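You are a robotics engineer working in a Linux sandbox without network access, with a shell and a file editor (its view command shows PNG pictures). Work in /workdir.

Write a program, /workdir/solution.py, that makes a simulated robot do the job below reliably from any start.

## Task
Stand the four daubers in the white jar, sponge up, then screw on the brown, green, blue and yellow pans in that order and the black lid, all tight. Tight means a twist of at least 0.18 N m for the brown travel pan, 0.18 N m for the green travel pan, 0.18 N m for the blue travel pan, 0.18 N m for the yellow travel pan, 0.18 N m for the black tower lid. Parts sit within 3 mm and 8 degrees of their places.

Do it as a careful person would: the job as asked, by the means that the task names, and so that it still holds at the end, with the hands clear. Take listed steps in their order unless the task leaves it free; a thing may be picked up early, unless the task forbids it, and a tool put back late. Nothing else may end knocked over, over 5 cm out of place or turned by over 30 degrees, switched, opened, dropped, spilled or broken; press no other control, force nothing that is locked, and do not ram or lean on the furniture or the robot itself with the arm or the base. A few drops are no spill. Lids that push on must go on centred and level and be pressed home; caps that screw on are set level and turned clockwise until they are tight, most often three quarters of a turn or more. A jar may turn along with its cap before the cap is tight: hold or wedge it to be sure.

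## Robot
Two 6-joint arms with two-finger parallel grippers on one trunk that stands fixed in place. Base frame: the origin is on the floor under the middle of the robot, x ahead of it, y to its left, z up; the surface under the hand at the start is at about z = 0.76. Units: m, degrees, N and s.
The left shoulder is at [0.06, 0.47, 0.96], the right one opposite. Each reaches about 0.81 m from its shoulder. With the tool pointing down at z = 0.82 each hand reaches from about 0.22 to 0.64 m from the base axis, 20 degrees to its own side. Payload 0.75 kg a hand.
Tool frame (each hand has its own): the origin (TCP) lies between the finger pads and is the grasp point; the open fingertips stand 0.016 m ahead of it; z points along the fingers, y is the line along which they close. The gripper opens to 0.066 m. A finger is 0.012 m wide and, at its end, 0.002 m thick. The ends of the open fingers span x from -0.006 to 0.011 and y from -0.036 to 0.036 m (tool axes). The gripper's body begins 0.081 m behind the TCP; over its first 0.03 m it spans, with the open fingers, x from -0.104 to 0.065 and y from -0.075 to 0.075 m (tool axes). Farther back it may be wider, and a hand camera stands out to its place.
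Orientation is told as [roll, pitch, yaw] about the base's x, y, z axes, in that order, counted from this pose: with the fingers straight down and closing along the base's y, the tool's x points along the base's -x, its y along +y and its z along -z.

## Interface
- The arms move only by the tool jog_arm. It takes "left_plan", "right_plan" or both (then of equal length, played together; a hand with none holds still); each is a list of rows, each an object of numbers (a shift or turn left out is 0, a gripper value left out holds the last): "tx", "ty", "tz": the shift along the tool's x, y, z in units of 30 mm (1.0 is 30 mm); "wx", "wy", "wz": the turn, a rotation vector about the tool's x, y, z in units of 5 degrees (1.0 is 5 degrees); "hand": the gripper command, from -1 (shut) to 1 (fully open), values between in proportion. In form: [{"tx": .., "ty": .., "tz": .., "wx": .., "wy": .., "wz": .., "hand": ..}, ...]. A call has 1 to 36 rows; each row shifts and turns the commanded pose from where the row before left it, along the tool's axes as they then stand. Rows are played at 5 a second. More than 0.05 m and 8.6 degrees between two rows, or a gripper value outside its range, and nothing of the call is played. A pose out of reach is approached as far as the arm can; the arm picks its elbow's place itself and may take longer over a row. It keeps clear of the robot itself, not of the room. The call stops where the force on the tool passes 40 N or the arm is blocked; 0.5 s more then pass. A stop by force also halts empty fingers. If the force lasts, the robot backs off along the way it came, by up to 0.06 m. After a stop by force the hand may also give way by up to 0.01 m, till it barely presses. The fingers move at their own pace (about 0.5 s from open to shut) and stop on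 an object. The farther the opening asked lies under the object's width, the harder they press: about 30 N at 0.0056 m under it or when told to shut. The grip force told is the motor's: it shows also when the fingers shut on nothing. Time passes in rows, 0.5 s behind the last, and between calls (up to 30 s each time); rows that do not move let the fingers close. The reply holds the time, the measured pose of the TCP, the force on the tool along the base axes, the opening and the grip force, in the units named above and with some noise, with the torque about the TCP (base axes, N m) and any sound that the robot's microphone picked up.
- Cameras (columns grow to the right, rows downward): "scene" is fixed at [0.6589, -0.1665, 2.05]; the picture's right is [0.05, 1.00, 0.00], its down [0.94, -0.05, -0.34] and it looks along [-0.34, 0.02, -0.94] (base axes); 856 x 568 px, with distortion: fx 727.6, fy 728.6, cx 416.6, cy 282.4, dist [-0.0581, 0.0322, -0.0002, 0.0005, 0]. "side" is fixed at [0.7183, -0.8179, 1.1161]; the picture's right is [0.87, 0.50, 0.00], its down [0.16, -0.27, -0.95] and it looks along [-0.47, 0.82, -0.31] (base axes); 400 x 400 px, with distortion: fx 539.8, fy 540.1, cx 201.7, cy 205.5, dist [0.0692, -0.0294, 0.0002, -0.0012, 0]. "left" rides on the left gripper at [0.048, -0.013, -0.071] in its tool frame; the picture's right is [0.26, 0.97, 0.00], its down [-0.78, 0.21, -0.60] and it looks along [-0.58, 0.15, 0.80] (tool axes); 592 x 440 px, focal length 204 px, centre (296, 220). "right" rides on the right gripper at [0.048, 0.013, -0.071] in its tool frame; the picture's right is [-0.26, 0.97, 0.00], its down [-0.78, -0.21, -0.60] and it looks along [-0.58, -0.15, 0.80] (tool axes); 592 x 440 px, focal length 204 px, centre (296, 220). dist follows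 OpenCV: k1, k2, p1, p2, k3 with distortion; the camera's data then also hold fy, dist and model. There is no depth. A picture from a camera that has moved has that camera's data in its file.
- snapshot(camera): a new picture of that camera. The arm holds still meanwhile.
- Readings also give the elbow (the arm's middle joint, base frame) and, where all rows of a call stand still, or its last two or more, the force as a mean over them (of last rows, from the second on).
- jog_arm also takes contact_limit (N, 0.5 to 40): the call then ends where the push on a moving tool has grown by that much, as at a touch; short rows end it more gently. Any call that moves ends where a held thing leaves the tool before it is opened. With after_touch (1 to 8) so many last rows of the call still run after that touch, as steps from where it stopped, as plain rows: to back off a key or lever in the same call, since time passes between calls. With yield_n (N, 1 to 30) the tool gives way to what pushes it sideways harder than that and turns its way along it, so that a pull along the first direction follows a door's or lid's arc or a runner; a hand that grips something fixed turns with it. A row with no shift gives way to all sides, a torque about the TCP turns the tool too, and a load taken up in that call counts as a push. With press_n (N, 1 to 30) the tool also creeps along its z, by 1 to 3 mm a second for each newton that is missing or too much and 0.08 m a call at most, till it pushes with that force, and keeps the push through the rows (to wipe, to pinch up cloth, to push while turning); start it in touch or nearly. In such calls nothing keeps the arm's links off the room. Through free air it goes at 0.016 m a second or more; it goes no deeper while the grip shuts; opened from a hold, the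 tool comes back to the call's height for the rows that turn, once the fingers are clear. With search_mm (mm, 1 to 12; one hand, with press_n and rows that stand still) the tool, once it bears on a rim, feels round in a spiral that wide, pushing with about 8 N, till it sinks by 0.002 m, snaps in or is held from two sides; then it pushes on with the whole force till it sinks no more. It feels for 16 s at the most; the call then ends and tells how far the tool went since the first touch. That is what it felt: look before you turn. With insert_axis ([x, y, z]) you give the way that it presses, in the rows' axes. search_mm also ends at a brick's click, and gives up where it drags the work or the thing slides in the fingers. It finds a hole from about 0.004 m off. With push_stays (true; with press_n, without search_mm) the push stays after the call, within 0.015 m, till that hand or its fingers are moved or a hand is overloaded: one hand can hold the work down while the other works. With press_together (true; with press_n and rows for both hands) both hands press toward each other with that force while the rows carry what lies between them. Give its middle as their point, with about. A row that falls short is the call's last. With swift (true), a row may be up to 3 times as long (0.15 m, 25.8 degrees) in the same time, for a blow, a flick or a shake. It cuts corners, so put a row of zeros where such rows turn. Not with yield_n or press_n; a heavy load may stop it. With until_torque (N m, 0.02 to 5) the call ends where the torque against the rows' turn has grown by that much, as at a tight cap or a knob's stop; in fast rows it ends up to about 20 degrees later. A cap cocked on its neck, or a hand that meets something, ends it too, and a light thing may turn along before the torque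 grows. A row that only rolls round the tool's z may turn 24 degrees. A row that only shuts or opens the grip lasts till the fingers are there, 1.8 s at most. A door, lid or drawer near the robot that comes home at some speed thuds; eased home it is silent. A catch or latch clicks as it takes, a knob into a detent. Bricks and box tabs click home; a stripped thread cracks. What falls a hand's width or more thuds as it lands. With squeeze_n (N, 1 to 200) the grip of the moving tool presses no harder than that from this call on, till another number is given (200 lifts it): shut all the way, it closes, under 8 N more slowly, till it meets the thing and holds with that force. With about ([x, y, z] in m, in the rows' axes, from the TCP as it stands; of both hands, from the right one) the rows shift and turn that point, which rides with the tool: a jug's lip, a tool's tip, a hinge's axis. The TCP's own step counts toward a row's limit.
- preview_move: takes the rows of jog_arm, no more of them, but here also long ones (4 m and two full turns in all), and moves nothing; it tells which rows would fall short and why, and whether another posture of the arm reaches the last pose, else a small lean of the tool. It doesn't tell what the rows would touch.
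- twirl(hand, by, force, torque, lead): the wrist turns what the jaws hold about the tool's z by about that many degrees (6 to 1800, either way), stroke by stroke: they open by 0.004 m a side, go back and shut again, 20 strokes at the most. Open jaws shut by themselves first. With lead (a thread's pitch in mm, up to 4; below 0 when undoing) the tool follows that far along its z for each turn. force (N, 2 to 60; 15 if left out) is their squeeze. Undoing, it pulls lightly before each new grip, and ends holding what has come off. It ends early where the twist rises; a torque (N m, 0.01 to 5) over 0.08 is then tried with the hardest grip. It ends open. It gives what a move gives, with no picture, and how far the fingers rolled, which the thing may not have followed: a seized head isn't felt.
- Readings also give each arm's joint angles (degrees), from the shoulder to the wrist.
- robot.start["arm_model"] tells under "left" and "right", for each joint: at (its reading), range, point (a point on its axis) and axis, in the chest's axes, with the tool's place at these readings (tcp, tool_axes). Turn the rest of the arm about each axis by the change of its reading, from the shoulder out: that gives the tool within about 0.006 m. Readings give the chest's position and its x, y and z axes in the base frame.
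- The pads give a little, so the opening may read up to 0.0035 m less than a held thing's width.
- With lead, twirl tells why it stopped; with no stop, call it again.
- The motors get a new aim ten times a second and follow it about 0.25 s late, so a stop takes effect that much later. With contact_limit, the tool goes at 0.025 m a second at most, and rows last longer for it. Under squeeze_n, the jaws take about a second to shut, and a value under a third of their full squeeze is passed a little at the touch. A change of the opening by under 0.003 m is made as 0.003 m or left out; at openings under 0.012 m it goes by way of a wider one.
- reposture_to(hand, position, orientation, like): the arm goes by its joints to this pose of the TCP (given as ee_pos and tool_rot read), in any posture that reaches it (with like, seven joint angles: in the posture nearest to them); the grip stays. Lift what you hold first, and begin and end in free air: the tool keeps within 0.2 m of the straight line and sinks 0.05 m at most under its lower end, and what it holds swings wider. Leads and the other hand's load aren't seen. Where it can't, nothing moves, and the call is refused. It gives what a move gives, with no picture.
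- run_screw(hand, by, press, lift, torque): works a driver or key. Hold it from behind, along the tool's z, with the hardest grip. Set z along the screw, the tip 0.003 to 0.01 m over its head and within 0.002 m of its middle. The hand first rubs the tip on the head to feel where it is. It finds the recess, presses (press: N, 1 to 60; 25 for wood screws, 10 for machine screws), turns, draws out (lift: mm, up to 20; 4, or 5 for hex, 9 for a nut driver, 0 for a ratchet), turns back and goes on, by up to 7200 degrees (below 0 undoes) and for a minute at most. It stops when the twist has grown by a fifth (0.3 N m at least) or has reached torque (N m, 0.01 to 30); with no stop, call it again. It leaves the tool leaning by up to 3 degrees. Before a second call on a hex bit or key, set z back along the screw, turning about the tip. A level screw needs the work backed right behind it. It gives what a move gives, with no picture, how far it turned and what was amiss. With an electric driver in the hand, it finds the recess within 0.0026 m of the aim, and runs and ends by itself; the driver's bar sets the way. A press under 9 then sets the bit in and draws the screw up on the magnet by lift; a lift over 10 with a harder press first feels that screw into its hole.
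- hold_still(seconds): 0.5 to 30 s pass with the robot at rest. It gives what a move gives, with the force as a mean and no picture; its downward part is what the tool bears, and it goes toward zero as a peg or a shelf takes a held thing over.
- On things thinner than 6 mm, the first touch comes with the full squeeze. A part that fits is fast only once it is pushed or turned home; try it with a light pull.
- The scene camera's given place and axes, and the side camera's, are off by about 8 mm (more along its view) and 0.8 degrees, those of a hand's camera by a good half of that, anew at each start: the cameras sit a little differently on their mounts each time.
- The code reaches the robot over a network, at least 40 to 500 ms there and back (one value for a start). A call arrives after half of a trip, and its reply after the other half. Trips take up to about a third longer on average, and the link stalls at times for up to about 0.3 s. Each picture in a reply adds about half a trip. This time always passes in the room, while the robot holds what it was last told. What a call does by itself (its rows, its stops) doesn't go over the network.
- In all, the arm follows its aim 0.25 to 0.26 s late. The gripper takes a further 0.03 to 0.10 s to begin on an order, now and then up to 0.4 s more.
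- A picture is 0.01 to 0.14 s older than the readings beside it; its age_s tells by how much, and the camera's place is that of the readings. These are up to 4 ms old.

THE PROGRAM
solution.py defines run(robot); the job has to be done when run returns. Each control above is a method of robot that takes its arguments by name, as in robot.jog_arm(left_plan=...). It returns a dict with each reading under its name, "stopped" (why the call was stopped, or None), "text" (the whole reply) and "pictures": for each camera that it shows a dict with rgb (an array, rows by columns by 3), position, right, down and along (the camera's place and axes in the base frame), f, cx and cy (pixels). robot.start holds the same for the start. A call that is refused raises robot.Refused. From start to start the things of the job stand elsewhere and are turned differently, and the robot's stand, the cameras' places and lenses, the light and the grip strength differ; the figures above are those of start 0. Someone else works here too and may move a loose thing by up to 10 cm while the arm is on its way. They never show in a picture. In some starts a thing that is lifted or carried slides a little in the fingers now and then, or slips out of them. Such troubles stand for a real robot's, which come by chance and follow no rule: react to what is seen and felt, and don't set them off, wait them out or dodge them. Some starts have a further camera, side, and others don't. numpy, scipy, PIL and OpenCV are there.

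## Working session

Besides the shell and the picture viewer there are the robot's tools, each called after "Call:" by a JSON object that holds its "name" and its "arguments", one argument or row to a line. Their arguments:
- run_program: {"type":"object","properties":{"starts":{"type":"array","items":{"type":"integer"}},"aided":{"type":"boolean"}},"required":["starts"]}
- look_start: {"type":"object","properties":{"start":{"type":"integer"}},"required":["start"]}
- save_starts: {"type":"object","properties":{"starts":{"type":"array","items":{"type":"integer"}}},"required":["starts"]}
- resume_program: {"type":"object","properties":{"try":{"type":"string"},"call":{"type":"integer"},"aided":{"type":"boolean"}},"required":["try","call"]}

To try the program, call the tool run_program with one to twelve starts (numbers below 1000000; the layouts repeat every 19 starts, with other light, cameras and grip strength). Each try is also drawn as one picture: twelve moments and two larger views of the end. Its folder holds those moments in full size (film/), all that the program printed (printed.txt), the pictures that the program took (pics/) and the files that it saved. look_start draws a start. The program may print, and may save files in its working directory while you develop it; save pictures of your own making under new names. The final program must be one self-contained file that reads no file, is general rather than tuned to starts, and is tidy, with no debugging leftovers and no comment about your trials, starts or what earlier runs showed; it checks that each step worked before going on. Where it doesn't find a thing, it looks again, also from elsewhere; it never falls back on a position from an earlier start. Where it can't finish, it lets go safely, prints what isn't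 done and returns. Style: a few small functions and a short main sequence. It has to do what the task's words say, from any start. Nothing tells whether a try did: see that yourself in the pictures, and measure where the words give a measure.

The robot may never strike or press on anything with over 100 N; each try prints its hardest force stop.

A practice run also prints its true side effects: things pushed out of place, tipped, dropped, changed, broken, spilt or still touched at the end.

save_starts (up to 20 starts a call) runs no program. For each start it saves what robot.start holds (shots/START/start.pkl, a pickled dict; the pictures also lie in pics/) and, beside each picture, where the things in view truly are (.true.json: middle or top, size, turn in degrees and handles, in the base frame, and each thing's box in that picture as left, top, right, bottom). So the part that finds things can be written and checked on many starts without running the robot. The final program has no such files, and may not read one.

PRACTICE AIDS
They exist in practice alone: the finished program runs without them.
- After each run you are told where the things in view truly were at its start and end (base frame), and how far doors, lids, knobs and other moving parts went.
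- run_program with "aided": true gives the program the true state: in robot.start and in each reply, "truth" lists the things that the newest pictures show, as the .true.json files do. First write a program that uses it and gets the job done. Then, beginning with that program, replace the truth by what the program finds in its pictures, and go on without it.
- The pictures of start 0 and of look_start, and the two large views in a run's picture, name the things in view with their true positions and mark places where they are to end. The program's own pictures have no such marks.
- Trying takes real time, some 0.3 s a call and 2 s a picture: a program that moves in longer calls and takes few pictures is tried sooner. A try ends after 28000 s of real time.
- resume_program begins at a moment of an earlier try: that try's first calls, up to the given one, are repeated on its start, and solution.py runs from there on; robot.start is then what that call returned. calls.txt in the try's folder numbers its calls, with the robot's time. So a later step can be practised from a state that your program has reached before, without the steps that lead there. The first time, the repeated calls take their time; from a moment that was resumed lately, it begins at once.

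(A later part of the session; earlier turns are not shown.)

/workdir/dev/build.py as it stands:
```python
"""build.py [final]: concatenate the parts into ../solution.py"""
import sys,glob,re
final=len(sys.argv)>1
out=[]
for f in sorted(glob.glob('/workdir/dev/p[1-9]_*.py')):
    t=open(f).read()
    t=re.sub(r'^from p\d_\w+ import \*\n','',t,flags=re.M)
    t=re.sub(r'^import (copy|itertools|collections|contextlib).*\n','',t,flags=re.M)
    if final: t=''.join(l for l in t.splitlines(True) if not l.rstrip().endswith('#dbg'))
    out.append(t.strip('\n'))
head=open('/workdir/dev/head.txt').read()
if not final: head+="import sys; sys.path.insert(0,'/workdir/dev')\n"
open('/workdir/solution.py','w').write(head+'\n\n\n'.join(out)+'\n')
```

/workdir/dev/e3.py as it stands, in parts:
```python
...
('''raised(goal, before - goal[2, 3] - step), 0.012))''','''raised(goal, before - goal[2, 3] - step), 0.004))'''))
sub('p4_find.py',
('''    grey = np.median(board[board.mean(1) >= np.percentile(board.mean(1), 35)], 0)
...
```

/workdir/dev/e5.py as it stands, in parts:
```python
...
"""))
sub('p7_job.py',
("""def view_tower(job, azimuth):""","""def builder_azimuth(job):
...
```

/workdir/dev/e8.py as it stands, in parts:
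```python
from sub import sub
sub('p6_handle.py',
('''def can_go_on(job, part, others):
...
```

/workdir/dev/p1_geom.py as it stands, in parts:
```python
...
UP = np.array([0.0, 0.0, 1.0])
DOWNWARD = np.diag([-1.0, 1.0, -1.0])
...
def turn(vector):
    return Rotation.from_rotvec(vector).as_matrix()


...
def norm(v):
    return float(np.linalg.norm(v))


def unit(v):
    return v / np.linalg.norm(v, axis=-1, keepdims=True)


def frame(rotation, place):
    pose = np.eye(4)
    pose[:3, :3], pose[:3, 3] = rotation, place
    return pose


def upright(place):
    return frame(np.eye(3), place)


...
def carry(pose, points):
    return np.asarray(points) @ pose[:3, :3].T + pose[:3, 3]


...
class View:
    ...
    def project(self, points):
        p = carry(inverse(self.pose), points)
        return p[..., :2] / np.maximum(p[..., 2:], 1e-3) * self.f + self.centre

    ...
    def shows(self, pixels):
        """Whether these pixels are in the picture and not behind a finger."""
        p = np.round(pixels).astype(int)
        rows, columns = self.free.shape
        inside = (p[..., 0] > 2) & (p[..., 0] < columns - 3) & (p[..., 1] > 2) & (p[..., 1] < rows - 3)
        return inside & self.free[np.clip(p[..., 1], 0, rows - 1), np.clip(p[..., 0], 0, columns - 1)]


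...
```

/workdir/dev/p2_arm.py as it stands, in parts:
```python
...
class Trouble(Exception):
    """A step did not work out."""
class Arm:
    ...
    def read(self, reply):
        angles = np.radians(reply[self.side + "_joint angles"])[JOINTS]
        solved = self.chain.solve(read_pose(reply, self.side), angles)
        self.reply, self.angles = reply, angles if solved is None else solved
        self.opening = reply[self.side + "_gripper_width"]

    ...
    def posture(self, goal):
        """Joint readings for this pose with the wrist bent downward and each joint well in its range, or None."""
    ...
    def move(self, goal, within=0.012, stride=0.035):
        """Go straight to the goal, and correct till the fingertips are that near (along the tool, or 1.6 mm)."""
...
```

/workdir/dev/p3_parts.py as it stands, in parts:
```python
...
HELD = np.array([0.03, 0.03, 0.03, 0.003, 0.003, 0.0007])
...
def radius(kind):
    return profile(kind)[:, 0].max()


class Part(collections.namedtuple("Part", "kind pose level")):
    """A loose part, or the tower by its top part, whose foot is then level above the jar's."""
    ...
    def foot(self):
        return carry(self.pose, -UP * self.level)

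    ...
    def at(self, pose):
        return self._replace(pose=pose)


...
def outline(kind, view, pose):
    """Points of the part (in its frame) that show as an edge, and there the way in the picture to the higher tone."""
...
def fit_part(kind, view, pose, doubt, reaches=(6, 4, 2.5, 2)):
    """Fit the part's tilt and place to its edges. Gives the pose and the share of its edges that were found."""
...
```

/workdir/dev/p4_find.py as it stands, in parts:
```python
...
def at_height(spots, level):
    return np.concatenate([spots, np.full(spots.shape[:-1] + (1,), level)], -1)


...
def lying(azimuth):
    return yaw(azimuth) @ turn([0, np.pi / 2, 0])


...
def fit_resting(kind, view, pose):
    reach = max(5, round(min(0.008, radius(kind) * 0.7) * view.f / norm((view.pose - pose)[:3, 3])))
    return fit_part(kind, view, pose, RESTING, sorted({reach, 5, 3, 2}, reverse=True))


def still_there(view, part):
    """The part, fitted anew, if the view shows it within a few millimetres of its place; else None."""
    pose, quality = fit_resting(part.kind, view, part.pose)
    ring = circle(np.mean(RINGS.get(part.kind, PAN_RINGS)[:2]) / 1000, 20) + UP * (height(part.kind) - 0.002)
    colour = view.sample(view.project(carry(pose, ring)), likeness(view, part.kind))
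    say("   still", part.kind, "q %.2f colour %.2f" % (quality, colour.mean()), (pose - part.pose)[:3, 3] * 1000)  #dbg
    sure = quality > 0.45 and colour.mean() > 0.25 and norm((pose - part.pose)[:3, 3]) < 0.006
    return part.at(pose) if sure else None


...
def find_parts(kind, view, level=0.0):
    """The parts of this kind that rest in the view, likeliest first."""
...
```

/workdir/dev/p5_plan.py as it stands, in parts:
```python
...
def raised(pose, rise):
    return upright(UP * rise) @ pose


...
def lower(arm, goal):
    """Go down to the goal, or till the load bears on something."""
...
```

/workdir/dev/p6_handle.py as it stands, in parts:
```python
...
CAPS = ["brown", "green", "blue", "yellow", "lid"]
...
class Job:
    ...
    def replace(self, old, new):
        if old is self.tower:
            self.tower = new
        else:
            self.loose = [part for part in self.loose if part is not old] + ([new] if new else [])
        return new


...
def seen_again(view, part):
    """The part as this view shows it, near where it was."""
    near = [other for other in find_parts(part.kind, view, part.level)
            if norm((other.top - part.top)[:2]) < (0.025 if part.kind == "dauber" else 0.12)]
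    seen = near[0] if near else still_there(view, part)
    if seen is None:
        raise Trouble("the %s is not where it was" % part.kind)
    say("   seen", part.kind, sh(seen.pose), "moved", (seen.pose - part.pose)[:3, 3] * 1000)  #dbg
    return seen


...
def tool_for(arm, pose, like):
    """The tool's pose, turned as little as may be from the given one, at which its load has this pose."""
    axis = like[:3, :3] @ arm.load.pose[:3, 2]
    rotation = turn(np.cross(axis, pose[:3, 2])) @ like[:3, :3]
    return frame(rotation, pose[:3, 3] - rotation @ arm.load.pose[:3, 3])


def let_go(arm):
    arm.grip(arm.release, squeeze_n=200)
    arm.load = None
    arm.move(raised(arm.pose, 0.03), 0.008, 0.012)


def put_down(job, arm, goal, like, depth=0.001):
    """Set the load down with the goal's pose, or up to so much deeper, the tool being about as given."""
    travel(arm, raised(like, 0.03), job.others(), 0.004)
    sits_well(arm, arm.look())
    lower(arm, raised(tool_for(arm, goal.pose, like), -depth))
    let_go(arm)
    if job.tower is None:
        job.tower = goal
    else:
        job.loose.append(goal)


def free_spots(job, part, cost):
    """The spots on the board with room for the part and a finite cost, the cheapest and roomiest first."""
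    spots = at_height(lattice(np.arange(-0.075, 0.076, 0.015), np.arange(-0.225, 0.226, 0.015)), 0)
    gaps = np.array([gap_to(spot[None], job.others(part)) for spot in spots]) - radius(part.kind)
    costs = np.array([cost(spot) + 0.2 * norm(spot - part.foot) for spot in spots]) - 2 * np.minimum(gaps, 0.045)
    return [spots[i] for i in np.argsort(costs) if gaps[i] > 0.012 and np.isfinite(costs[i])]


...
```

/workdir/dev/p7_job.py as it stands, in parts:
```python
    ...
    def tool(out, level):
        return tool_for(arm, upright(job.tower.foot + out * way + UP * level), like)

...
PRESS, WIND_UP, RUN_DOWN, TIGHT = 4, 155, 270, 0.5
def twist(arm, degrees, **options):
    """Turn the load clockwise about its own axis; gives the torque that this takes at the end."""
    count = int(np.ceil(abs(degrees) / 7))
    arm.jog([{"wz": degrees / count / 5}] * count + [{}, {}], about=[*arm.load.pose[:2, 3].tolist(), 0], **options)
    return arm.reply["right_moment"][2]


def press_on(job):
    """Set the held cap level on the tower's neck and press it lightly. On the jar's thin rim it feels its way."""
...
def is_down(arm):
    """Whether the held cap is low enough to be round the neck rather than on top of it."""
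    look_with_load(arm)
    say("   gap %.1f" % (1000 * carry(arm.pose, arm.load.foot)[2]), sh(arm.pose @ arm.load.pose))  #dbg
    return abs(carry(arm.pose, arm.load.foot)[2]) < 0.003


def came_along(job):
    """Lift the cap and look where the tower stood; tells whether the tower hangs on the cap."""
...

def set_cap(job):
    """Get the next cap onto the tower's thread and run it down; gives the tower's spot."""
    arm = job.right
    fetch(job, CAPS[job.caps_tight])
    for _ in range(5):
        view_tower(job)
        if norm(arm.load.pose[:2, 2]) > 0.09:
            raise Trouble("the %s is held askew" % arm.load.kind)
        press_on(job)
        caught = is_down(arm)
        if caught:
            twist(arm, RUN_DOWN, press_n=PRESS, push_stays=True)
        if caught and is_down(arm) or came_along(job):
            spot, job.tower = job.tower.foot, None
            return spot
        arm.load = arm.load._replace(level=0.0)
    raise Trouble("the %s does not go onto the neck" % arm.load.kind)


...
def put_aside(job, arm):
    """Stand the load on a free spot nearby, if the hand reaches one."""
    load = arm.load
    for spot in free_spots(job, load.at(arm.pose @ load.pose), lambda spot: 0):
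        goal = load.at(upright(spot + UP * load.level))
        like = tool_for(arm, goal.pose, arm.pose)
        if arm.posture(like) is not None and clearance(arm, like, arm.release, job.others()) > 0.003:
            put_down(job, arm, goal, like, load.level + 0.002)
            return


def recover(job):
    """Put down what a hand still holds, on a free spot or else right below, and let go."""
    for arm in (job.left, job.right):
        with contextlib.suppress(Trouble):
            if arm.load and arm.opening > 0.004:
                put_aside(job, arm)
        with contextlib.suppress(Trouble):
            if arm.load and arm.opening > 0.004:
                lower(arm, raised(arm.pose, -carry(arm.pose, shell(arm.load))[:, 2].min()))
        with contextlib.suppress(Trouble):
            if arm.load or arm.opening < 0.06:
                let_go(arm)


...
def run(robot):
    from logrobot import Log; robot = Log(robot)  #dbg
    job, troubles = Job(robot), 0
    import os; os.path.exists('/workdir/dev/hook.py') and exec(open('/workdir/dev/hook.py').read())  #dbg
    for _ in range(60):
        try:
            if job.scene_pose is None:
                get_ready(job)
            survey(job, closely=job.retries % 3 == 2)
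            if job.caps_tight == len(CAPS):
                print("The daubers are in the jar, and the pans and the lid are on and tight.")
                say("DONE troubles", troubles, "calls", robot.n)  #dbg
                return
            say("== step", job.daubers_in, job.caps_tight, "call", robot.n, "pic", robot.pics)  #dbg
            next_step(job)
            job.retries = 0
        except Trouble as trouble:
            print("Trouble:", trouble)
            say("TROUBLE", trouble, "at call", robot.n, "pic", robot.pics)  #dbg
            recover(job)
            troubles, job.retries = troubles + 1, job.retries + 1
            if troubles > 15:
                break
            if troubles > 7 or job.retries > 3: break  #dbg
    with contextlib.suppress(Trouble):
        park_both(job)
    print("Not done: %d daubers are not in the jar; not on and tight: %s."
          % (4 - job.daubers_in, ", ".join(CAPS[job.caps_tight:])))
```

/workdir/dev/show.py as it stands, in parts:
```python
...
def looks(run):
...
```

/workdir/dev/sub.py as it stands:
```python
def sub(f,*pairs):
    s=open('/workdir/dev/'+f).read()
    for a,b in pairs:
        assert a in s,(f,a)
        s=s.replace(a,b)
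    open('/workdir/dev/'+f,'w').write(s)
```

View /tmp/a.png

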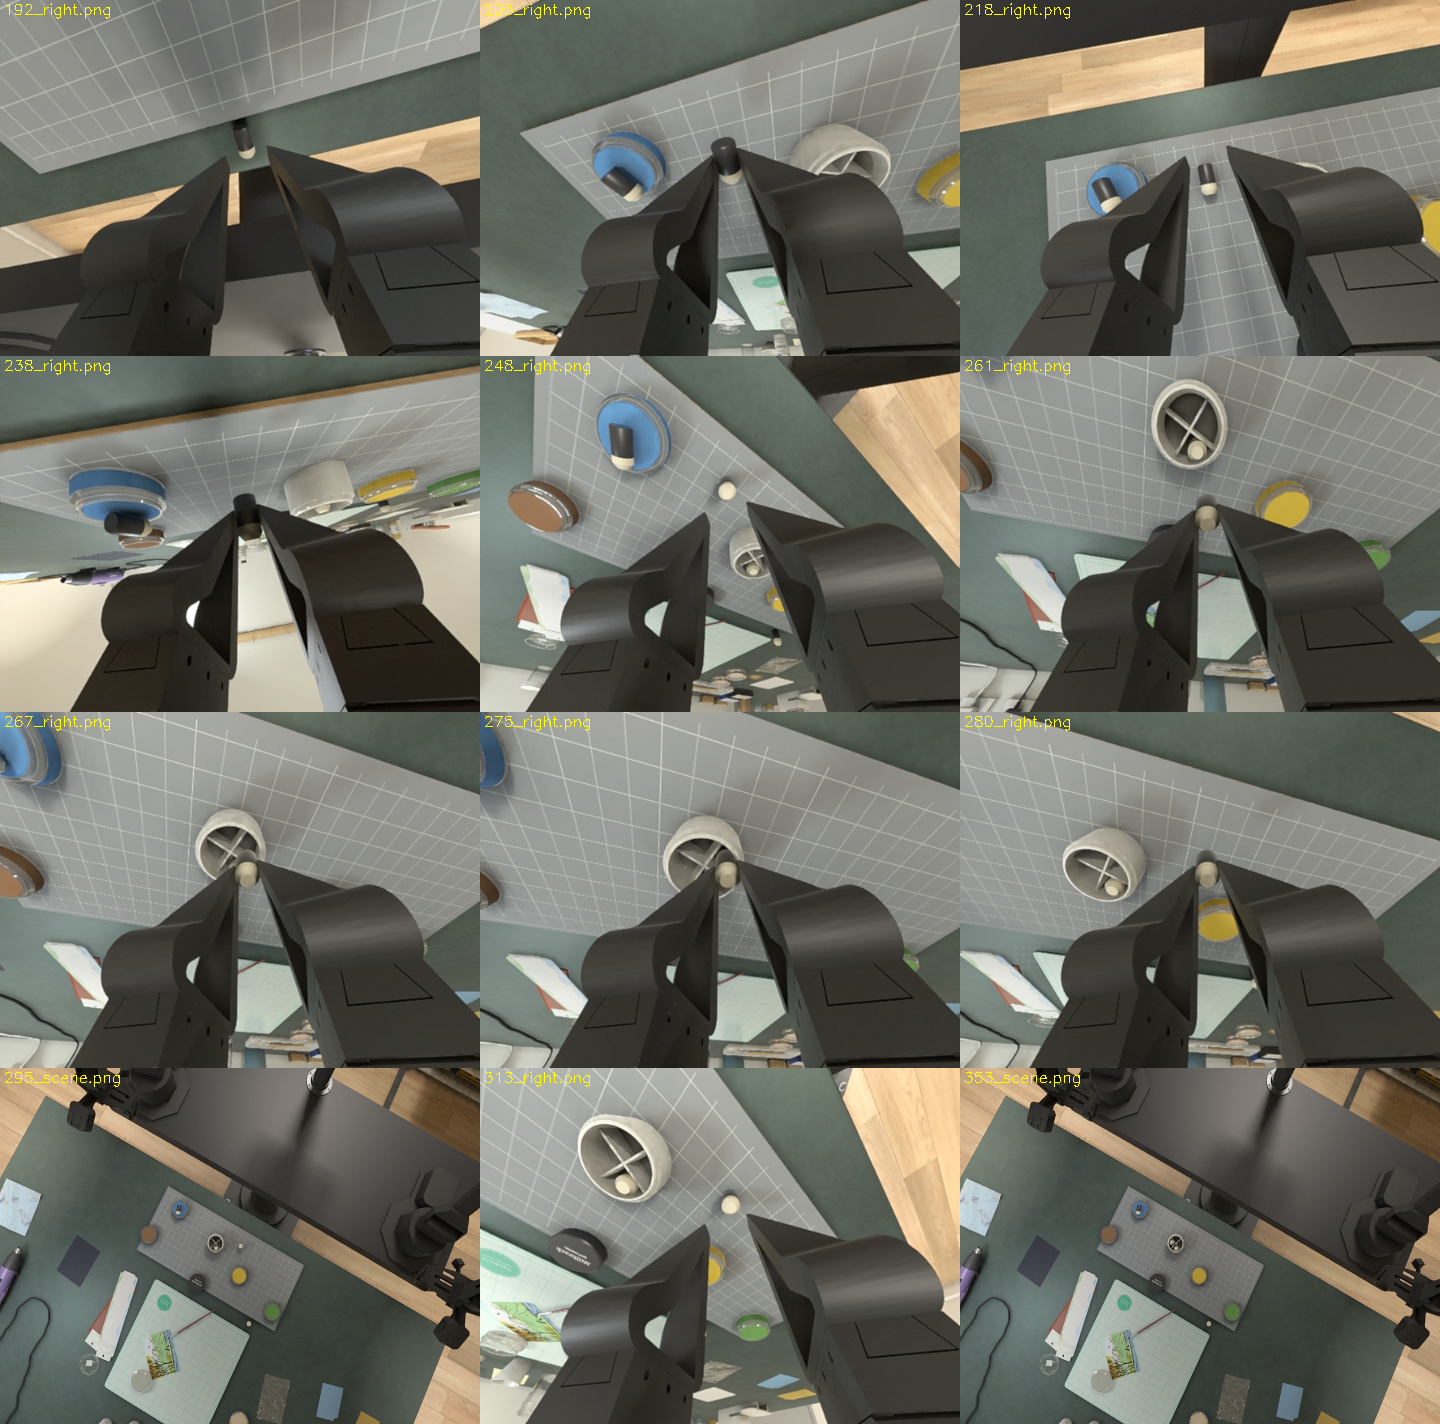

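```bash
cd /workdir/dev; mkdir -p bak44; cp p[1-7]_*.py bak44/; python - <<'E'
from sub import sub
sub('p4_find.py',
("""    sure = quality > 0.45 and colour.mean() > 0.25 and norm((pose - part.pose)[:3, 3]) < 0.006
    return part.at(pose) if sure else None
""","""    sure = quality > (0.45 if colour.mean() > 0.25 else 0.75)
    return part.at(pose) if sure and norm((pose - part.pose)[:3, 3]) < 0.006 else None
"""))
sub('p6_handle.py',
("""    seen = near[0] if near else still_there(view, part)
    if seen is None:
        raise Trouble("the %s is not where it was" % part.kind)
""","""    same = still_there(view, part) if part.kind == "dauber" or not near else None
    if not near and not same:
        raise Trouble("the %s is not where it was" % part.kind)
    seen = max(near[:1] + ([same] if same else []), key=lambda other: fit_resting(part.kind, view, other.pose)[1])
"""),
("""    lower(arm, raised(tool_for(arm, goal.pose, like), -depth))
    let_go(arm)
""","""    tool = tool_for(arm, goal.pose, like)
    lower(arm, raised(tool, -depth))
    say("   down %.1f" % (1000 * (arm.pose - tool)[2, 3]))  #dbg
    if (arm.pose - tool)[2, 3] > 0.008:
        job.loose.append(Part("jar", upright(at_height(goal.foot[:2], 0)), 0.0))
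        arm.move(raised(arm.pose, 0.02), 0.008, 0.012)
        raise Trouble("something is in the way under the %s" % goal.kind)
    let_go(arm)
"""),
('''    """Set the load down with the goal's pose, or up to so much deeper, the tool being about as given."""
''','''    """Set the load down with the goal's pose, or up to so much deeper, the tool being about as given.

    If it bears on something too soon, it is lifted again and the spot counts as taken by a thing of the jar's size.
    """
'''))
sub('p7_job.py',
("""        caught = is_down(arm)
        if caught:
            twist(arm, RUN_DOWN, press_n=PRESS, push_stays=True)
        if caught and is_down(arm) or came_along(job):
            spot, job.tower = job.tower.foot, None
            return spot
        arm.load""","""        if caught(job):
            twist(arm, RUN_DOWN, press_n=PRESS, push_stays=True)
            if is_down(arm) or came_along(job):
                spot, job.tower = job.tower.foot, None
                return spot
        arm.load"""),
("""def set_cap(job):""",'''def caught(job):
    """Whether the cap is on the start of the thread. In doubt it is lifted, and set back if the tower hangs on it."""
    if is_down(job.right):
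        return True
    if not came_along(job):
        return False
    press_on(job)
    return True


def set_cap(job):'''),
('''    """Stand the load on a free spot nearby, if the hand reaches one."""
    load = arm.load
    for spot in free_spots(job, load.at(arm.pose @ load.pose), lambda spot: 0):
        goal = load.at(upright(spot + UP * load.level))
''','''    """Stand the load on a free spot nearby, if the hand reaches one; a dauber held level is laid there."""
    load = arm.load.at(arm.pose @ arm.load.pose)
    rest = upright(UP * load.level)
    if load.tilt > 60:
        rest = frame(lying(np.degrees(np.arctan2(load.pose[1, 2], load.pose[0, 2]))), UP * radius(load.kind))
    for spot in free_spots(job, load, lambda spot: 0):
        goal = load.at(upright(spot) @ rest)
'''),
('''def recover(job):
    """Put down what a hand still holds, on a free spot or else right below, and let go."""
    for arm in (job.left, job.right):
        with contextlib.suppress(Trouble):
            if arm.load and arm.opening > 0.004:
                put_aside(job, arm)
        with contextlib.suppress(Trouble):
''','''def recover(job):
    """Put down what a hand still holds, on a free spot or else right below, and let go."""
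    for arm in (job.left, job.right):
        for _ in range(2):
            with contextlib.suppress(Trouble):
                if arm.load and arm.opening > 0.004:
                    put_aside(job, arm)
        with contextlib.suppress(Trouble):
'''))
E
cat > t59.py <<'E'
import sys; sys.argv=sys.argv[:1]
from show import *
V=looks('045_start204')
for n,pose in ((22,frame(lying(0),[.015,-.120,.0072])),(22,frame(lying(180),[.015,-.120,.0072])),(28,frame(lying(180),[.015,-.117,.0072])),(31,frame(lying(180),[.015,-.116,.0072])),(29,frame(lying(180),[.015,-.117,.0072]))):
    print(n)
    try: seen_again(V[n],Part('dauber',pose,0.))
    except Trouble as t: print(t)
    print([(sh(p.pose),round(fit_resting('dauber',V[n],p.pose)[1],2)) for p in find_parts('dauber',V[n])])
E
python t59.py; sed -n '/^def press_on/,/^def turn_against/p' p7_job.py
```

```text
22
   still dauber q 0.39 colour 0.00 [-1.5 -4.6  0. ]
the dauber is not where it was
[('[128.  173.7  -6. ] tilt [-0. -0.]', 1.0), ('[128.  173.7  -6. ] tilt [-0. -0.]', 0.99)]
22
   still dauber q 1.00 colour 0.17 [-0.3  2.7 -0. ]
   seen dauber [  14.7 -117.3    7.2] tilt [-57.3   0.5] moved [-0.3  2.7 -0. ]
[('[128.  173.7  -6. ] tilt [-0. -0.]', 1.0), ('[128.  173.7  -6. ] tilt [-0. -0.]', 0.99)]
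28
   still dauber q 0.85 colour 0.13 [-0.2 -0.4  0. ]
   seen dauber [  14.8 -117.4    7.2] tilt [-57.3   0.7] moved [-0.2 -0.4  0. ]
[('[ -22.4 -117.5   -0. ] tilt [-0.   0.1]', 0.5)]
31
   still dauber q 0.86 colour 0.09 [-0.2 -1.3 -0. ]
   seen dauber [  14.8 -117.3    7.2] tilt [-57.3   0.5] moved [-0.2 -1.3 -0. ]
[]
29
   still dauber q 0.93 colour 0.74 [-0.2 -0.2 -0. ]
   seen dauber [  14.8 -117.2    7.2] tilt [-57.3  -0.1] moved [-0.2 -0.2 -0. ]
[('[-12.8 -21.7   0. ] tilt [ 0.1 -0. ]', 0.59)]
def press_on(job):
    """Set the held cap level on the tower's neck and press it lightly. On the jar's thin rim it feels its way."""
    arm = job.right
    seat = upright(job.tower.foot + UP * cap_level(job.caps_tight))
    like = pointing(seat[:3, 3], builder_azimuth(job) + WIND_UP)
    for rise, within in ((0.017, 0.002), (0.009, 0.0012)):
        arm.move(raised(tool_for(arm, seat, like), rise), within, 0.02)
        look_with_load(arm)
    arm.move(raised(tool_for(arm, seat, like), 0.008), 0.0008, 0.012)
    a = carry(arm.pose, arm.load.foot) - seat[:3, 3]  #dbg
    arm.load = arm.load._replace(level=cap_level(job.caps_tight))
    arm.follow(arm.route(raised(tool_for(arm, seat, like), 0.001), 0.003))
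    b = carry(arm.pose, arm.load.foot) - job.tower.foot  #dbg
    if job.tower.kind == "jar" and carry(arm.pose, arm.load.foot)[2] > 0.003:
        arm.jog([{}] * 4, press_n=PRESS, search_mm=3)
        say("   search", (carry(arm.pose, arm.load.foot) - job.tower.foot) * 1000, arm.reply["text"].split("\n")[-1][-60:])  #dbg
    else:
        arm.jog([{}] * 8, press_n=PRESS, push_stays=True)
    say("   SEAT", arm.load.kind, a * 1000, b * 1000, (carry(arm.pose, arm.load.foot) - job.tower.foot) * 1000, "az %.0f" % heading(arm, job.tower.foot))  #dbg


def is_down(arm):
    """Whether the held cap is low enough to be round the neck rather than on top of it."""
    look_with_load(arm)
    say("   gap %.1f" % (1000 * carry(arm.pose, arm.load.foot)[2]), sh(arm.pose @ arm.load.pose))  #dbg
    return abs(carry(arm.pose, arm.load.foot)[2]) < 0.003


def came_along(job):
    """Lift the cap and look where the tower stood; tells whether the tower hangs on the cap."""
    arm = job.right
    arm.move(raised(arm.pose, 0.02), 0.004, 0.012)
    travel(arm, viewpoint(job), job.loose)
    view = look_with_load(arm)
    return not (find_parts(job.tower.kind, view, job.tower.level) or still_there(view, job.tower))


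def caught(job):
    """Whether the cap is on the start of the thread. In doubt it is lifted, and set back if the tower hangs on it."""
    if is_down(job.right):
        return True
    if not came_along(job):
        return False
    press_on(job)
    return True


def set_cap(job):
    """Get the next cap onto the tower's thread and run it down; gives the tower's spot."""
    arm = job.right
    fetch(job, CAPS[job.caps_tight])
    for _ in range(5):
        view_tower(job)
        if norm(arm.load.pose[:2, 2]) > 0.09:
            raise Trouble("the %s is held askew" % arm.load.kind)
        press_on(job)
        if caught(job):
            twist(arm, RUN_DOWN, press_n=PRESS, push_stays=True)
            if is_down(arm) or came_along(job):
                spot, job.tower = job.tower.foot, None
                return spot
        arm.load = arm.load._replace(level=0.0)
    raise Trouble("the %s does not go onto the neck" % arm.load.kind)


def turn_against_holder(job):
```

```bash
cd /workdir/dev; python - <<'E'
from sub import sub
sub('p7_job.py',("exec(open('/workdir/dev/hook.py').read())","exec(open('/workdir/dev/hook.py').read(), globals())"))
E
cat > hook.py <<'E'
_is_down, _put, _caught, tested, fake = is_down, put_down, caught, set(), []
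def is_down(arm):
    r = _is_down(arm)
    return fake.pop() if fake else r
def caught(job):
    fake.append(False)
    r = _caught(job); say("   FORCED caught", r)
    return r
def put_down(job, arm, goal, like, depth=0.001):
    if depth == 0.001 and goal.kind not in tested and goal.level == 0:
        caps = [p for p in job.loose if p.kind in CAPS and p.tilt < 3]
        other = min(caps, key=lambda p: norm(p.foot - goal.foot), default=None)
        shift = other and upright(np.r_[(other.foot - goal.foot)[:2] + [0.008, 0], 0])
        if other and arm.posture(shift @ like) is not None and arm.posture(raised(shift @ like, .1)) is not None and len(tested) < 3:
            tested.add(goal.kind); say("   FORCED", goal.kind, "onto", other.kind)
            job.replace(other, None); goal, like = goal.at(shift @ goal.pose), shift @ like
    _put(job, arm, goal, like, depth)
E
python build.py
```

```text
(no output)
```

Call:
{"name": "run_program", "arguments": {
  "starts": [204,209],
  "aided": true
}}

```text
start 204: the program ran to its end; ended at 2537 s after 1177 calls; force stops 0; side effects: none; picture: runs/049_start204/film.png
truly, at the start (base frame, m): white dauber jar middle [0.502, 0.044, 0.783], turned -80.0 degrees; dauber middle [0.533, 0.124, 0.774], turned -85.0 degrees; dauber middle [0.275, -0.082, 0.767], turned -89.0 degrees; dauber middle [0.275, 0.011, 0.767], turned -89.0 degrees; dauber middle [0.322, -0.047, 0.78], turned -41.0 degrees; brown travel pan middle [0.457, -0.292, 0.775], turned 151.0 degrees; green travel pan middle [0.467, 0.176, 0.775], turned 49.0 degrees; blue travel pan middle [0.342, -0.15, 0.775], turned 29.0 degrees; yellow travel pan middle [0.424, 0.03, 0.775], turned -164.0 degrees; black tower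 lid middle [0.507, -0.082, 0.773], turned -87.0 degrees; grey project board middle [0.405, -0.05, 0.763], turned -90.0 degrees
truly, at the end (base frame, m): white dauber jar middle [0.332, -0.045, 0.783], turned -179.0 degrees; dauber middle [0.321, -0.036, 0.784], turned -126.0 degrees; dauber middle [0.342, -0.036, 0.784], turned -75.0 degrees; dauber middle [0.321, -0.055, 0.784], turned 28.0 degrees; dauber middle [0.343, -0.055, 0.784], turned -101.0 degrees; brown travel pan middle [0.332, -0.045, 0.805], turned -46.0 degrees; green travel pan middle [0.332, -0.045, 0.819], turned 138.0 degrees; blue travel pan middle [0.332, -0.045, 0.833], turned -121.0 degrees; yellow travel pan middle [0.332, -0.045, 0.847], turned 38.0 degrees; black tower lid middle [0.332, -0.045, 0.858], turned 119.0 degrees
Trouble: something is in the way under the jar
Trouble: something is in the way under the dauber
Trouble: the dauber has slipped in the fingers
Trouble: stopped in row 7 (right hand): the held thing left the tool; the commanded pose is now the measured one
Tight: brown, turned with 0.50 N m against 0.41 N m in the holding hand.
Trouble: something is in the way under the green
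Tight: green, turned with 0.52 N m against 0.37 N m in the holding hand.
Tight: blue, turned with 0.61 N m against 0.47 N m in the holding hand.
Tight: yellow, turned with 0.59 N m against 0.49 N m in the holding hand.
Tight: lid, turned with 0.52 N m against 0.41 N m in the holding hand.
The daubers are in the jar, and the pans and the lid are on and tight.

start 209: the program ran to its end; ended at 1803 s after 905 calls; force stops 0; side effects: none; picture: runs/049_start209/film.png
truly, at the start (base frame, m): white dauber jar middle [0.312, -0.082, 0.783], turned -116.0 degrees; dauber middle [0.27, -0.209, 0.78], turned -97.0 degrees; dauber middle [0.473, 0.045, 0.774], turned -143.0 degrees; dauber middle [0.367, -0.216, 0.78], turned -169.0 degrees; dauber middle [0.307, 0.074, 0.78], turned -167.0 degrees; brown travel pan middle [0.419, -0.317, 0.775], turned -124.0 degrees; green travel pan middle [0.435, -0.154, 0.775], turned -65.0 degrees; blue travel pan middle [0.267, -0.309, 0.775], turned -112.0 degrees; yellow travel pan middle [0.273, 0.015, 0.775], turned 79.0 degrees; black tower lid middle [0.337, -0.422, 0.773], turned -137.0 degrees; grey project board middle [0.353, -0.159, 0.763], turned -89.0 degrees; fine red paintbrush middle [0.574, -0.141, 0.768], turned -33.0 degrees; landscape card middle [0.698, -0.188, 0.767], turned -136.0 degrees; glass craft mat middle [0.69, -0.133, 0.762], turned -90.0 degrees
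truly, at the end (base frame, m): white dauber jar middle [0.313, -0.076, 0.783], turned 150.0 degrees; dauber middle [0.315, -0.089, 0.784], turned -147.0 degrees; dauber middle [0.31, -0.061, 0.784], turned -156.0 degrees; dauber middle [0.327, -0.072, 0.784], turned 131.0 degrees; dauber middle [0.3, -0.079, 0.784], turned 79.0 degrees; brown travel pan middle [0.313, -0.076, 0.805], turned 34.0 degrees; green travel pan middle [0.313, -0.076, 0.819], turned 100.0 degrees; blue travel pan middle [0.313, -0.076, 0.833], turned 95.0 degrees; yellow travel pan middle [0.313, -0.076, 0.847], turned -86.0 degrees; black tower lid middle [0.313, -0.076, 0.858], turned 51.0 degrees; grey project board middle [0.353, -0.159, 0.763], turned -89.0 degrees; blue card offcut middle [0.565, 0.37, 0.76], turned 14.0 degrees
Trouble: something is in the way under the dauber
Trouble: the dauber has slipped in the fingers
Tight: brown, turned with 0.54 N m against 0.42 N m in the holding hand.
Tight: green, turned with 0.78 N m against 0.63 N m in the holding hand.
Tight: blue, turned with 0.69 N m against 0.53 N m in the holding hand.
Tight: yellow, turned with 0.75 N m against 0.59 N m in the holding hand.
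Tight: lid, turned with 0.74 N m against 0.56 N m in the holding hand.
The daubers are in the jar, and the pans and the lid are on and tight.
```

```bash
cd /workdir/runs; for r in $(ls -d 0*_start20[49] | tail -2); do echo $r; grep -E "FORCED|down|TROUBLE|gap|SEAT|search|DONE|^move" $r/dbg.txt | cut -c1-125; done
```

```text
049_start204
move jar left Grip(along=0.014, opening=0.066, lean=36) 330 to [-30. -30.   0.]
   FORCED jar onto blue
   down 19.2
TROUBLE something is in the way under the jar at call 45 pic 10
   down 0.3
move dauber right Grip(along=0.012, opening=0.026, lean=90) 0 to [-75.   -0.    7.2]
   FORCED dauber onto blue
   down 16.6
TROUBLE something is in the way under the dauber at call 124 pic 20
   down -2.2
move dauber right Grip(along=0.012, opening=0.026, lean=90) 0 to [-75.   -0.    7.2]
   down -0.2
move dauber right Grip(along=0.012, opening=0.026, lean=-45) 180 to [-75.  -0.   0.]
   down 0.4
TROUBLE the dauber has slipped in the fingers at call 218 pic 30
   down 0.9
move dauber right Grip(along=0.012, opening=0.026, lean=-45) 180 to [ -60. -180.    0.]
   down -0.3
move dauber left Grip(along=0.0185, opening=0.026, lean=24) 300 to [-75.  -0.   0.]
   down 0.2
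TROUBLE stopped in row 7 (right hand): the held thing left the tool; the commanded pose is now the measured one at call 427 p
   search [1.5 0.4 2.2] : [[1.0, 0.0, 0.0001], [0.0, 1.0, 0.0], [-0.0001, 0.0, 1.0]]
   SEAT brown [ 0.3 -0.1  8.8] [1.1 1.5 3.9] [1.5 0.4 2.2] az 48
   gap 1.6 [  2.6 -14.8  30.8] tilt [-0.1 -2.5]
   SEAT brown [ -0.    0.  -21.6] [ 0.1 -0.1  2.6] [4.4 3.8 1.7] az 48
   FORCED caught True
   gap -0.1 [  6.8 -12.1  29. ] tilt [-2.   0.3]
   down -0.1
move green left Grip(along=0.0095, opening=0.066, lean=12) 320 to [-75.  45.   0.]
   FORCED green onto yellow
   down 18.4
TROUBLE something is in the way under the green at call 582 pic 78
   down -0.5
move green left Grip(along=0.0095, opening=0.066, lean=12) 320 to [-75.  45.   0.]
   down -0.1
   SEAT green [-0.8 -0.2  7.9] [ 0.4 -0.2  1.4] [3.7 2.8 1.4] az 48
   gap 1.4 [  3.8 -12.6  44.6] tilt [ 0.1 -0.5]
   SEAT green [ -0.1   0.6 -36.2] [-0.3  0.8  1.5] [3.1 4.1 1.7] az 48
   FORCED caught True
   gap 0.5 [  6.2 -12.   43.7] tilt [-1.8 -0.3]
   down 0.5
move green right Grip(along=0.0095, opening=0.066, lean=0) 120 to [-75.  -0.   0.]
   down 0.2
   SEAT blue [ 0.5 -0.2  7.9] [0.5 0.6 2.3] [5.1 6.1 1.7] az 56
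   gap 2.0 [-70.9   4.7  59.2] tilt [ 0.3 -0.9]
   SEAT blue [  0.6  -0.3 -48.9] [-0.1 -0.5  1.8] [3.7 4.4 1.9] az 56
   FORCED caught True
   gap 1.4 [-70.4   3.8  58.5] tilt [-2.4 -2.6]
   down -0.6
move yellow right Grip(along=0.0095, opening=0.066, lean=24) 70 to [  0. -75.   0.]
   down 0.3
   SEAT yellow [0.1 0.2 8.1] [1.1 2.3 2.7] [3.9 5.4 1.6] az 56
   gap 2.3 [-71.1   5.3  73.5] tilt [ 0.3 -0.5]
   SEAT yellow [ -0.2   0.6 -62.4] [-0.3 -0.7  2.3] [4.2 5.7 1.9] az 56
   FORCED caught True
   gap 0.9 [-69.1   4.2  72.1] tilt [-1.7 -1.2]
   down 0.1
move lid right Grip(along=0.0095, opening=0.066, lean=36) 0 to [ 15. -75.   0.]
move lid right Grip(along=0.0095, opening=0.066, lean=24) 80 to [ 15. -75.   0.]
   down 0.2
   SEAT lid [-0.4 -0.7  8. ] [0.4 0.8 2.7] [3.1 3.3 1.9] az 56
   gap 2.3 [-71.1   5.1  87.5] tilt [-0.1 -0.4]
   SEAT lid [  0.3  -0.8 -76.3] [-0.7 -0.4  2.6] [3.6 5.5 2.3] az 56
   FORCED caught True
   gap 1.0 [-71.9   7.6  86.1] tilt [-2.8  0.3]
   down 0.3
DONE troubles 5 calls 1177
049_start209
move dauber left Grip(along=0.0185, opening=0.026, lean=0) 300 to [-30. 165.   0.]
   FORCED dauber onto yellow
   down 19.6
TROUBLE something is in the way under the dauber at call 117 pic 22
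   down 0.6
move dauber left Grip(along=0.0185, opening=0.026, lean=12) 300 to [-30. 135.   0.]
   down 0.1
TROUBLE the dauber has slipped in the fingers at call 174 pic 28
   down 0.2
move dauber left Grip(along=0.0185, opening=0.026, lean=24) 270 to [ 30. 105.   0.]
   down 0.1
   search [1.5 2.  1.4] st axes: [[1.0, 0.0, 0.0], [0.0, 1.0, 0.0], [0.0, 0.0, 1.0]]
   SEAT brown [0.4 0.6 9.2] [1.7 1.2 3.8] [1.5 2.  1.4] az 56
   gap 1.5 [-38.3  80.1  30.7] tilt [ 0.2 -0.3]
   SEAT brown [  0.2  -0.5 -21.5] [0.3 0.4 1.8] [3.  4.1 1.9] az 56
   FORCED caught True
   gap 1.1 [-33.9  81.5  30.2] tilt [-3.5 -1.8]
   down 0.2
   SEAT green [-0.4 -0.4  7.3] [-0.7 -0.5  1.6] [2.  3.5 1.8] az 56
   gap 1.9 [-37.6  81.9  45.1] tilt [-0.4 -0.6]
   SEAT green [ -0.3   0.2 -35.2] [0.5 0.6 1.8] [2.5 3.4 1.9] az 56
   FORCED caught True
   gap 1.2 [-35.7  82.6  44.3] tilt [-2.2 -2.2]
   down 0.5
   SEAT blue [-0.1  0.4  9.3] [-0.1 -0.   2.1] [2.3 3.6 2.3] az 56
   gap 2.3 [-37.4  82.6  59.5] tilt [-0.1 -0.5]
   SEAT blue [ -0.4   0.2 -49.6] [ 0.  -0.7  2.6] [2.5 3.3 2.3] az 56
   FORCED caught True
   gap 1.1 [-35.5  84.   58.2] tilt [-2.7 -2.3]
   down 0.1
   SEAT yellow [0.5 0.5 9. ] [-0.4  0.3  2.4] [2.1 3.7 2.4] az 56
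   gap 2.7 [-37.   83.1  73.9] tilt [-0.9 -0.7]
   SEAT yellow [  0.7   0.4 -64. ] [-0.5 -0.8  3. ] [1.9 2.9 2.5] az 56
   FORCED caught True
   gap 1.2 [-34.8  84.6  72.3] tilt [-1.3 -2.3]
   down 0.2
   SEAT lid [-0.4  0.6  7.9] [0.5 0.4 2.7] [4.1 4.9 2.3] az 56
   gap 2.7 [-37.2  84.1  87.9] tilt [-0.3 -0.2]
   SEAT lid [ -0.1  -0.4 -77.4] [0.6 1.  3.4] [4.3 6.1 3.1] az 56
   FORCED caught True
   gap 1.7 [-38.   85.2  86.8] tilt [-3.3  0.1]
   down 0.1
DONE troubles 2 calls 905
```

```bash
cd /workdir/dev; rm -f hook.py; cd ../runs; for r in 049_start204 049_start209; do grep -B7 -A2 "dauber has slipped" $r/dbg.txt | cut -c1-150; done; cd ../dev; python show.py 049_start204 29:0.03 30:0.03 31:0.03; cp /tmp/a.png /tmp/b.png; python show.py 049_start209 27:0.03 28:0.03 29:0.03; python -c "
import cv2,numpy as np
cv2.imwrite('/tmp/a.png',np.vstack([cv2.imread('/tmp/b.png'),cv2.imread('/tmp/a.png')]))"
```

```text
   load 28 [ 4.1  0.  30.1] tilt [-0.1 -0.2] was [ 3.3  0.1 30.3] tilt [-0.2 -0.2] q 1.00
   seen jar [  2.4 -15.    0. ] tilt [-0.1 -0.1] moved [ 0.3 -0.8  0. ]
   slots 69.0 0.44 [24, 21, 21, 94]
   move 1.5 [-1.   2.5 -3. ] [ 2.1 -2.1  3. ] [-2.3  0.8  0. ] [ 1.2 -0.8  2.8] [-1.8  0.6 -0.8] [ 0.6 -1.1 -0.3] 0.3
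   load 29 [ 4.2 -0.1 29.8] tilt [-0.2 -0.3] was [ 4.1  0.  30.1] tilt [-0.1 -0.2] q 1.00
   in [-1.2  0.9 21.4]
   load 30 [ 3.8 -0.2 29.6] tilt [-0.3 -0.3] was [ 4.2 -0.1 29.8] tilt [-0.2 -0.3] q 0.47
TROUBLE the dauber has slipped in the fingers at call 218 pic 30
   load 31 [ 3.9 -0.2 29.6] tilt [-0.3 -0.3] was [ 4.2 -0.1 29.8] tilt [-0.2 -0.3] q 0.67
   down 0.9
   grip 0.0135 13.2 [ 0.3 -0.3 -0.1]
   load 26 [ 8.4 -0.1 29.3] tilt [-11.8   0.1] was [ 7.1 -0.1 29.9] tilt [-11.9   0.2] q 1.00
   down 0.1
   still dauber q 0.78 colour 0.86 [ 0.7 -0.6 -0. ]
   seen dauber [-29.3 134.4  -0. ] tilt [0. 0.] moved [ 0.7 -0.6 -0. ]
   grip 0.0135 12.7 [ 0.2 -0.1  1.1]
   load 28 [ 3.1 -0.  31.6] tilt [0.1 0. ] was [ 3.1 -0.  31.6] tilt [0.1 0. ] q 0.00
TROUBLE the dauber has slipped in the fingers at call 174 pic 28
   load 29 [ 3.1 -0.  31.6] tilt [0.1 0. ] was [ 3.1 -0.  31.6] tilt [0.1 0. ] q 0.00
   down 0.2
```

View /tmp/a.png

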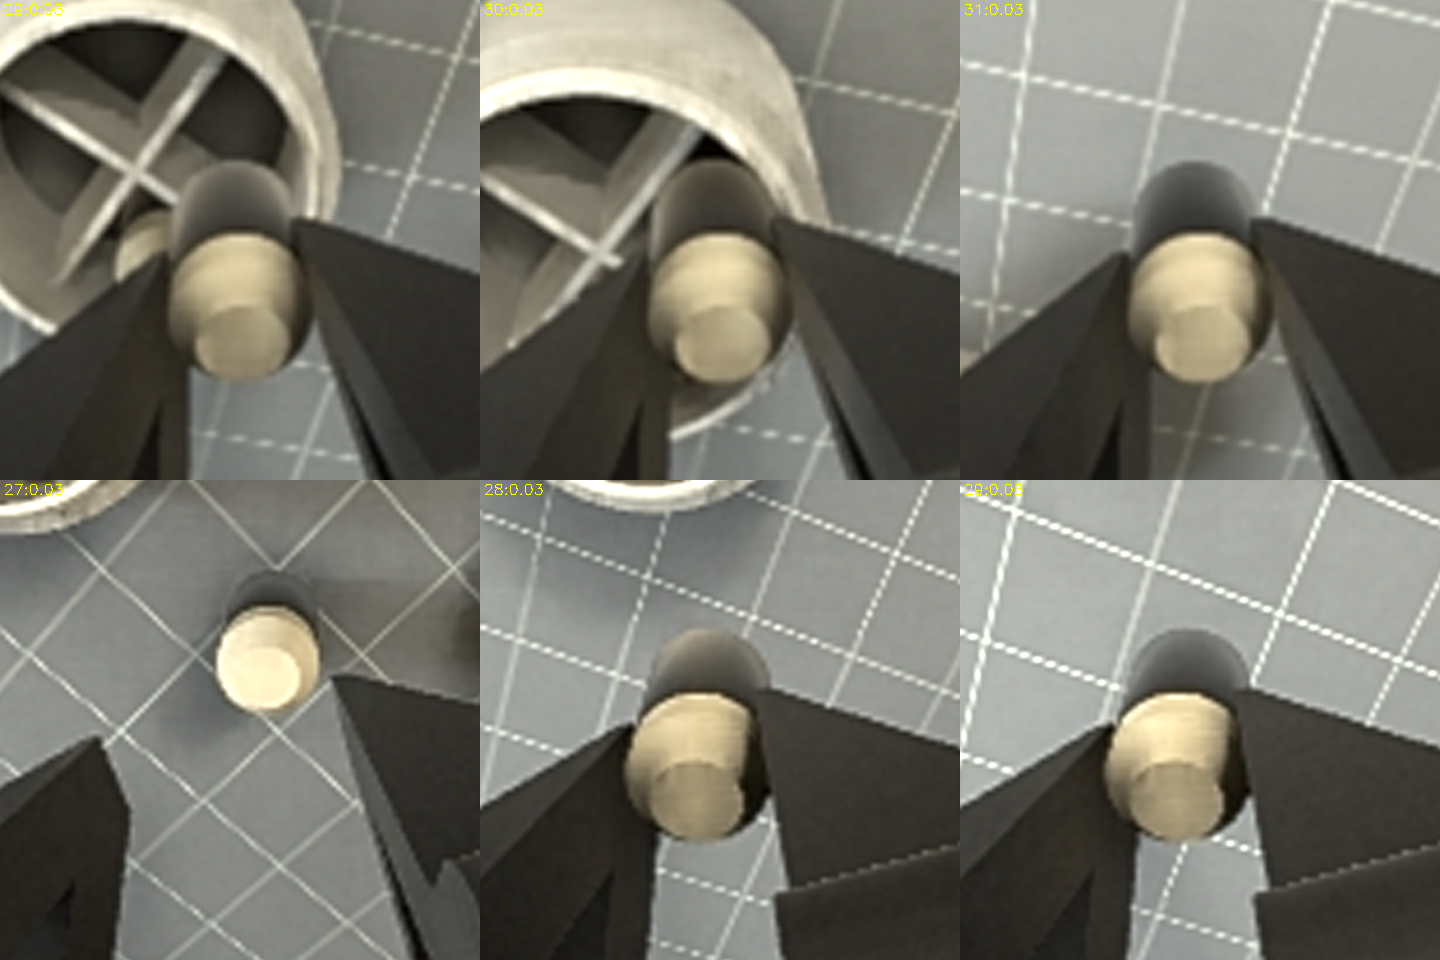

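```bash
cd /workdir/dev; cat > t60.py <<'E'
"""collect the held-dauber views of the logged runs"""
import sys; args=sys.argv[1:]; sys.argv=sys.argv[:1]
from show import *
import re,glob,pickle,os
out=[]
for d in sorted(sum([glob.glob('/workdir/runs/%s_start*'%a) for a in args],[])):
    run=d.split('/')[-1]
    if not os.path.exists(d+'/dbg.txt'): continue
    D=open(d+'/dbg.txt').read().split('\n'); V=looks(run); held=False
    for l in D:
        m=re.match(r'\s+grip ([\d.]+)',l)
        if m: held=float(m[1])<.02
        m=re.match(r'\s+load (\d+) \[(.*?)\] tilt \[(.*?)\] was \[(.*?)\] tilt \[(.*?)\] q (\S+)',l)
        if m and held:
            v=V[int(m[1])]; p=np.array(m[4].split(),float)/1e3; t=np.radians(np.array(m[5].split(),float))
            z=np.r_[t,0]; z[2]=-np.sqrt(max(1-z@z,0)); R=turn(unit(np.cross(-UP,z)+1e-9)*np.arccos(-z[2]))@DOWNWARD
            if abs(z[2])<.95: continue
            v.truth=None; v.rgb=v.rgb.astype('u1')
            out.append((run,int(m[1]),v,v.tool@frame(R,p),float(m[6])))
pickle.dump(out,open('/tmp/held.pkl','wb')); print(len(out))
E
python t60.py 037 038 042 043 045 049
cat > t61.py <<'E'
import sys; sys.argv=sys.argv[:1]
from show import *; import pickle,collections
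H=pickle.load(open('/tmp/held.pkl','rb')); R=collections.defaultdict(list)
for run,n,v,pose,q in H:
    v.rgb=v.rgb.astype('f4'); pts,_=outline('sponge',v,pose); k=v.shows(v.project(carry(pose,pts))).sum()
    p,q1=fit_part('sponge',v,pose,HELD,(8,5,3,2)); p2,q2=fit_part('dauber',v,pose,HELD,(5,3,2))
    R[run].append((k,q1,q2,1e3*norm((p-pose)[:3,3]),1e3*norm((p2-pose)[:3,3])))
for run,r in R.items():
    r=np.array(r); print(run,len(r),'pts %d-%d'%(r[:,0].min(),r[:,0].max()),'q min %.2f med %.2f'%(r[:,1].min(),np.median(r[:,1])),'| whole q min %.2f med %.2f'%(r[:,2].min(),np.median(r[:,2])),'| shift %.1f %.1f'%(r[:,3].max(),r[:,4].max()))
E
python t61.py
```

```text
443
037_start13 12 pts 13-14 q min 0.80 med 1.00 | whole q min 0.38 med 0.57 | shift 0.6 2.4
037_start16 13 pts 12-14 q min 0.70 med 1.00 | whole q min 0.50 med 0.66 | shift 0.8 2.6
037_start19 13 pts 13-15 q min 0.62 med 1.00 | whole q min 0.34 med 0.59 | shift 1.2 2.7
037_start24 13 pts 13-16 q min 0.72 med 1.00 | whole q min 0.48 med 0.62 | shift 0.8 2.1
037_start25 15 pts 14-17 q min 0.62 med 1.00 | whole q min 0.43 med 0.70 | shift 0.9 2.2
037_start29 13 pts 13-16 q min 0.89 med 1.00 | whole q min 0.44 med 0.66 | shift 1.8 2.7
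037_start31 13 pts 12-16 q min 0.69 med 1.00 | whole q min 0.50 med 0.64 | shift 1.8 2.1
037_start35 13 pts 13-16 q min 0.62 med 1.00 | whole q min 0.48 med 0.63 | shift 1.5 2.9
038_start24 13 pts 13-16 q min 0.62 med 1.00 | whole q min 0.36 med 0.62 | shift 1.7 2.1
038_start25 15 pts 14-17 q min 0.60 med 1.00 | whole q min 0.45 med 0.65 | shift 2.3 2.3
038_start31 13 pts 13-16 q min 0.69 med 1.00 | whole q min 0.45 med 0.62 | shift 1.6 2.4
038_start40 13 pts 13-15 q min 0.66 med 1.00 | whole q min 0.32 med 0.65 | shift 1.2 2.6
038_start41 14 pts 13-16 q min 0.73 med 1.00 | whole q min 0.50 med 0.66 | shift 1.5 2.0
038_start42 15 pts 15-18 q min 0.70 med 1.00 | whole q min 0.44 med 0.67 | shift 1.0 2.4
038_start45 12 pts 13-16 q min 0.75 med 0.99 | whole q min 0.39 med 0.64 | shift 1.4 2.5
038_start46 12 pts 15-16 q min 0.80 med 0.97 | whole q min 0.37 med 0.56 | shift 1.1 2.8
042_start13 12 pts 13-14 q min 0.60 med 1.00 | whole q min 0.47 med 0.56 | shift 1.8 2.5
042_start31 13 pts 13-16 q min 0.74 med 1.00 | whole q min 0.44 med 0.68 | shift 1.4 2.3
042_start40 13 pts 13-14 q min 0.85 med 1.00 | whole q min 0.46 med 0.65 | shift 0.9 2.6
042_start47 13 pts 12-14 q min 0.64 med 1.00 | whole q min 0.48 med 0.68 | shift 0.9 2.0
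042_start48 13 pts 14-17 q min 0.75 med 1.00 | whole q min 0.48 med 0.69 | shift 0.8 2.2
042_start49 16 pts 13-15 q min 0.85 med 1.00 | whole q min 0.46 med 0.61 | shift 1.4 2.0
042_start52 12 pts 13-16 q min 0.75 med 1.00 | whole q min 0.45 med 0.66 | shift 0.8 2.0
042_start53 12 pts 12-14 q min 0.58 med 0.99 | whole q min 0.43 med 0.65 | shift 1.0 2.4
043_start24 13 pts 13-17 q min 0.71 med 1.00 | whole q min 0.41 med 0.66 | shift 1.1 2.2
043_start53 12 pts 12-14 q min 0.71 med 1.00 | whole q min 0.46 med 0.64 | shift 0.6 2.4
043_start54 13 pts 13-15 q min 0.75 med 1.00 | whole q min 0.46 med 0.61 | shift 1.3 2.5
043_start55 13 pts 12-13 q min 0.82 med 1.00 | whole q min 0.36 med 0.64 | shift 1.6 2.4
043_start56 14 pts 13-16 q min 0.68 med 1.00 | whole q min 0.29 med 0.66 | shift 1.4 2.4
043_start58 13 pts 14-17 q min 0.80 med 1.00 | whole q min 0.47 med 0.63 | shift 0.9 2.4
045_start204 3 pts 15-16 q min 1.00 med 1.00 | whole q min 0.41 med 0.59 | shift 1.6 2.1
045_start209 13 pts 12-15 q min 0.91 med 1.00 | whole q min 0.45 med 0.67 | shift 1.9 2.3
049_start204 16 pts 14-16 q min 0.60 med 1.00 | whole q min 0.43 med 0.67 | shift 0.9 2.4
049_start209 17 pts 13-16 q min 0.92 med 1.00 | whole q min 0.39 med 0.66 | shift 1.8 2.5
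```

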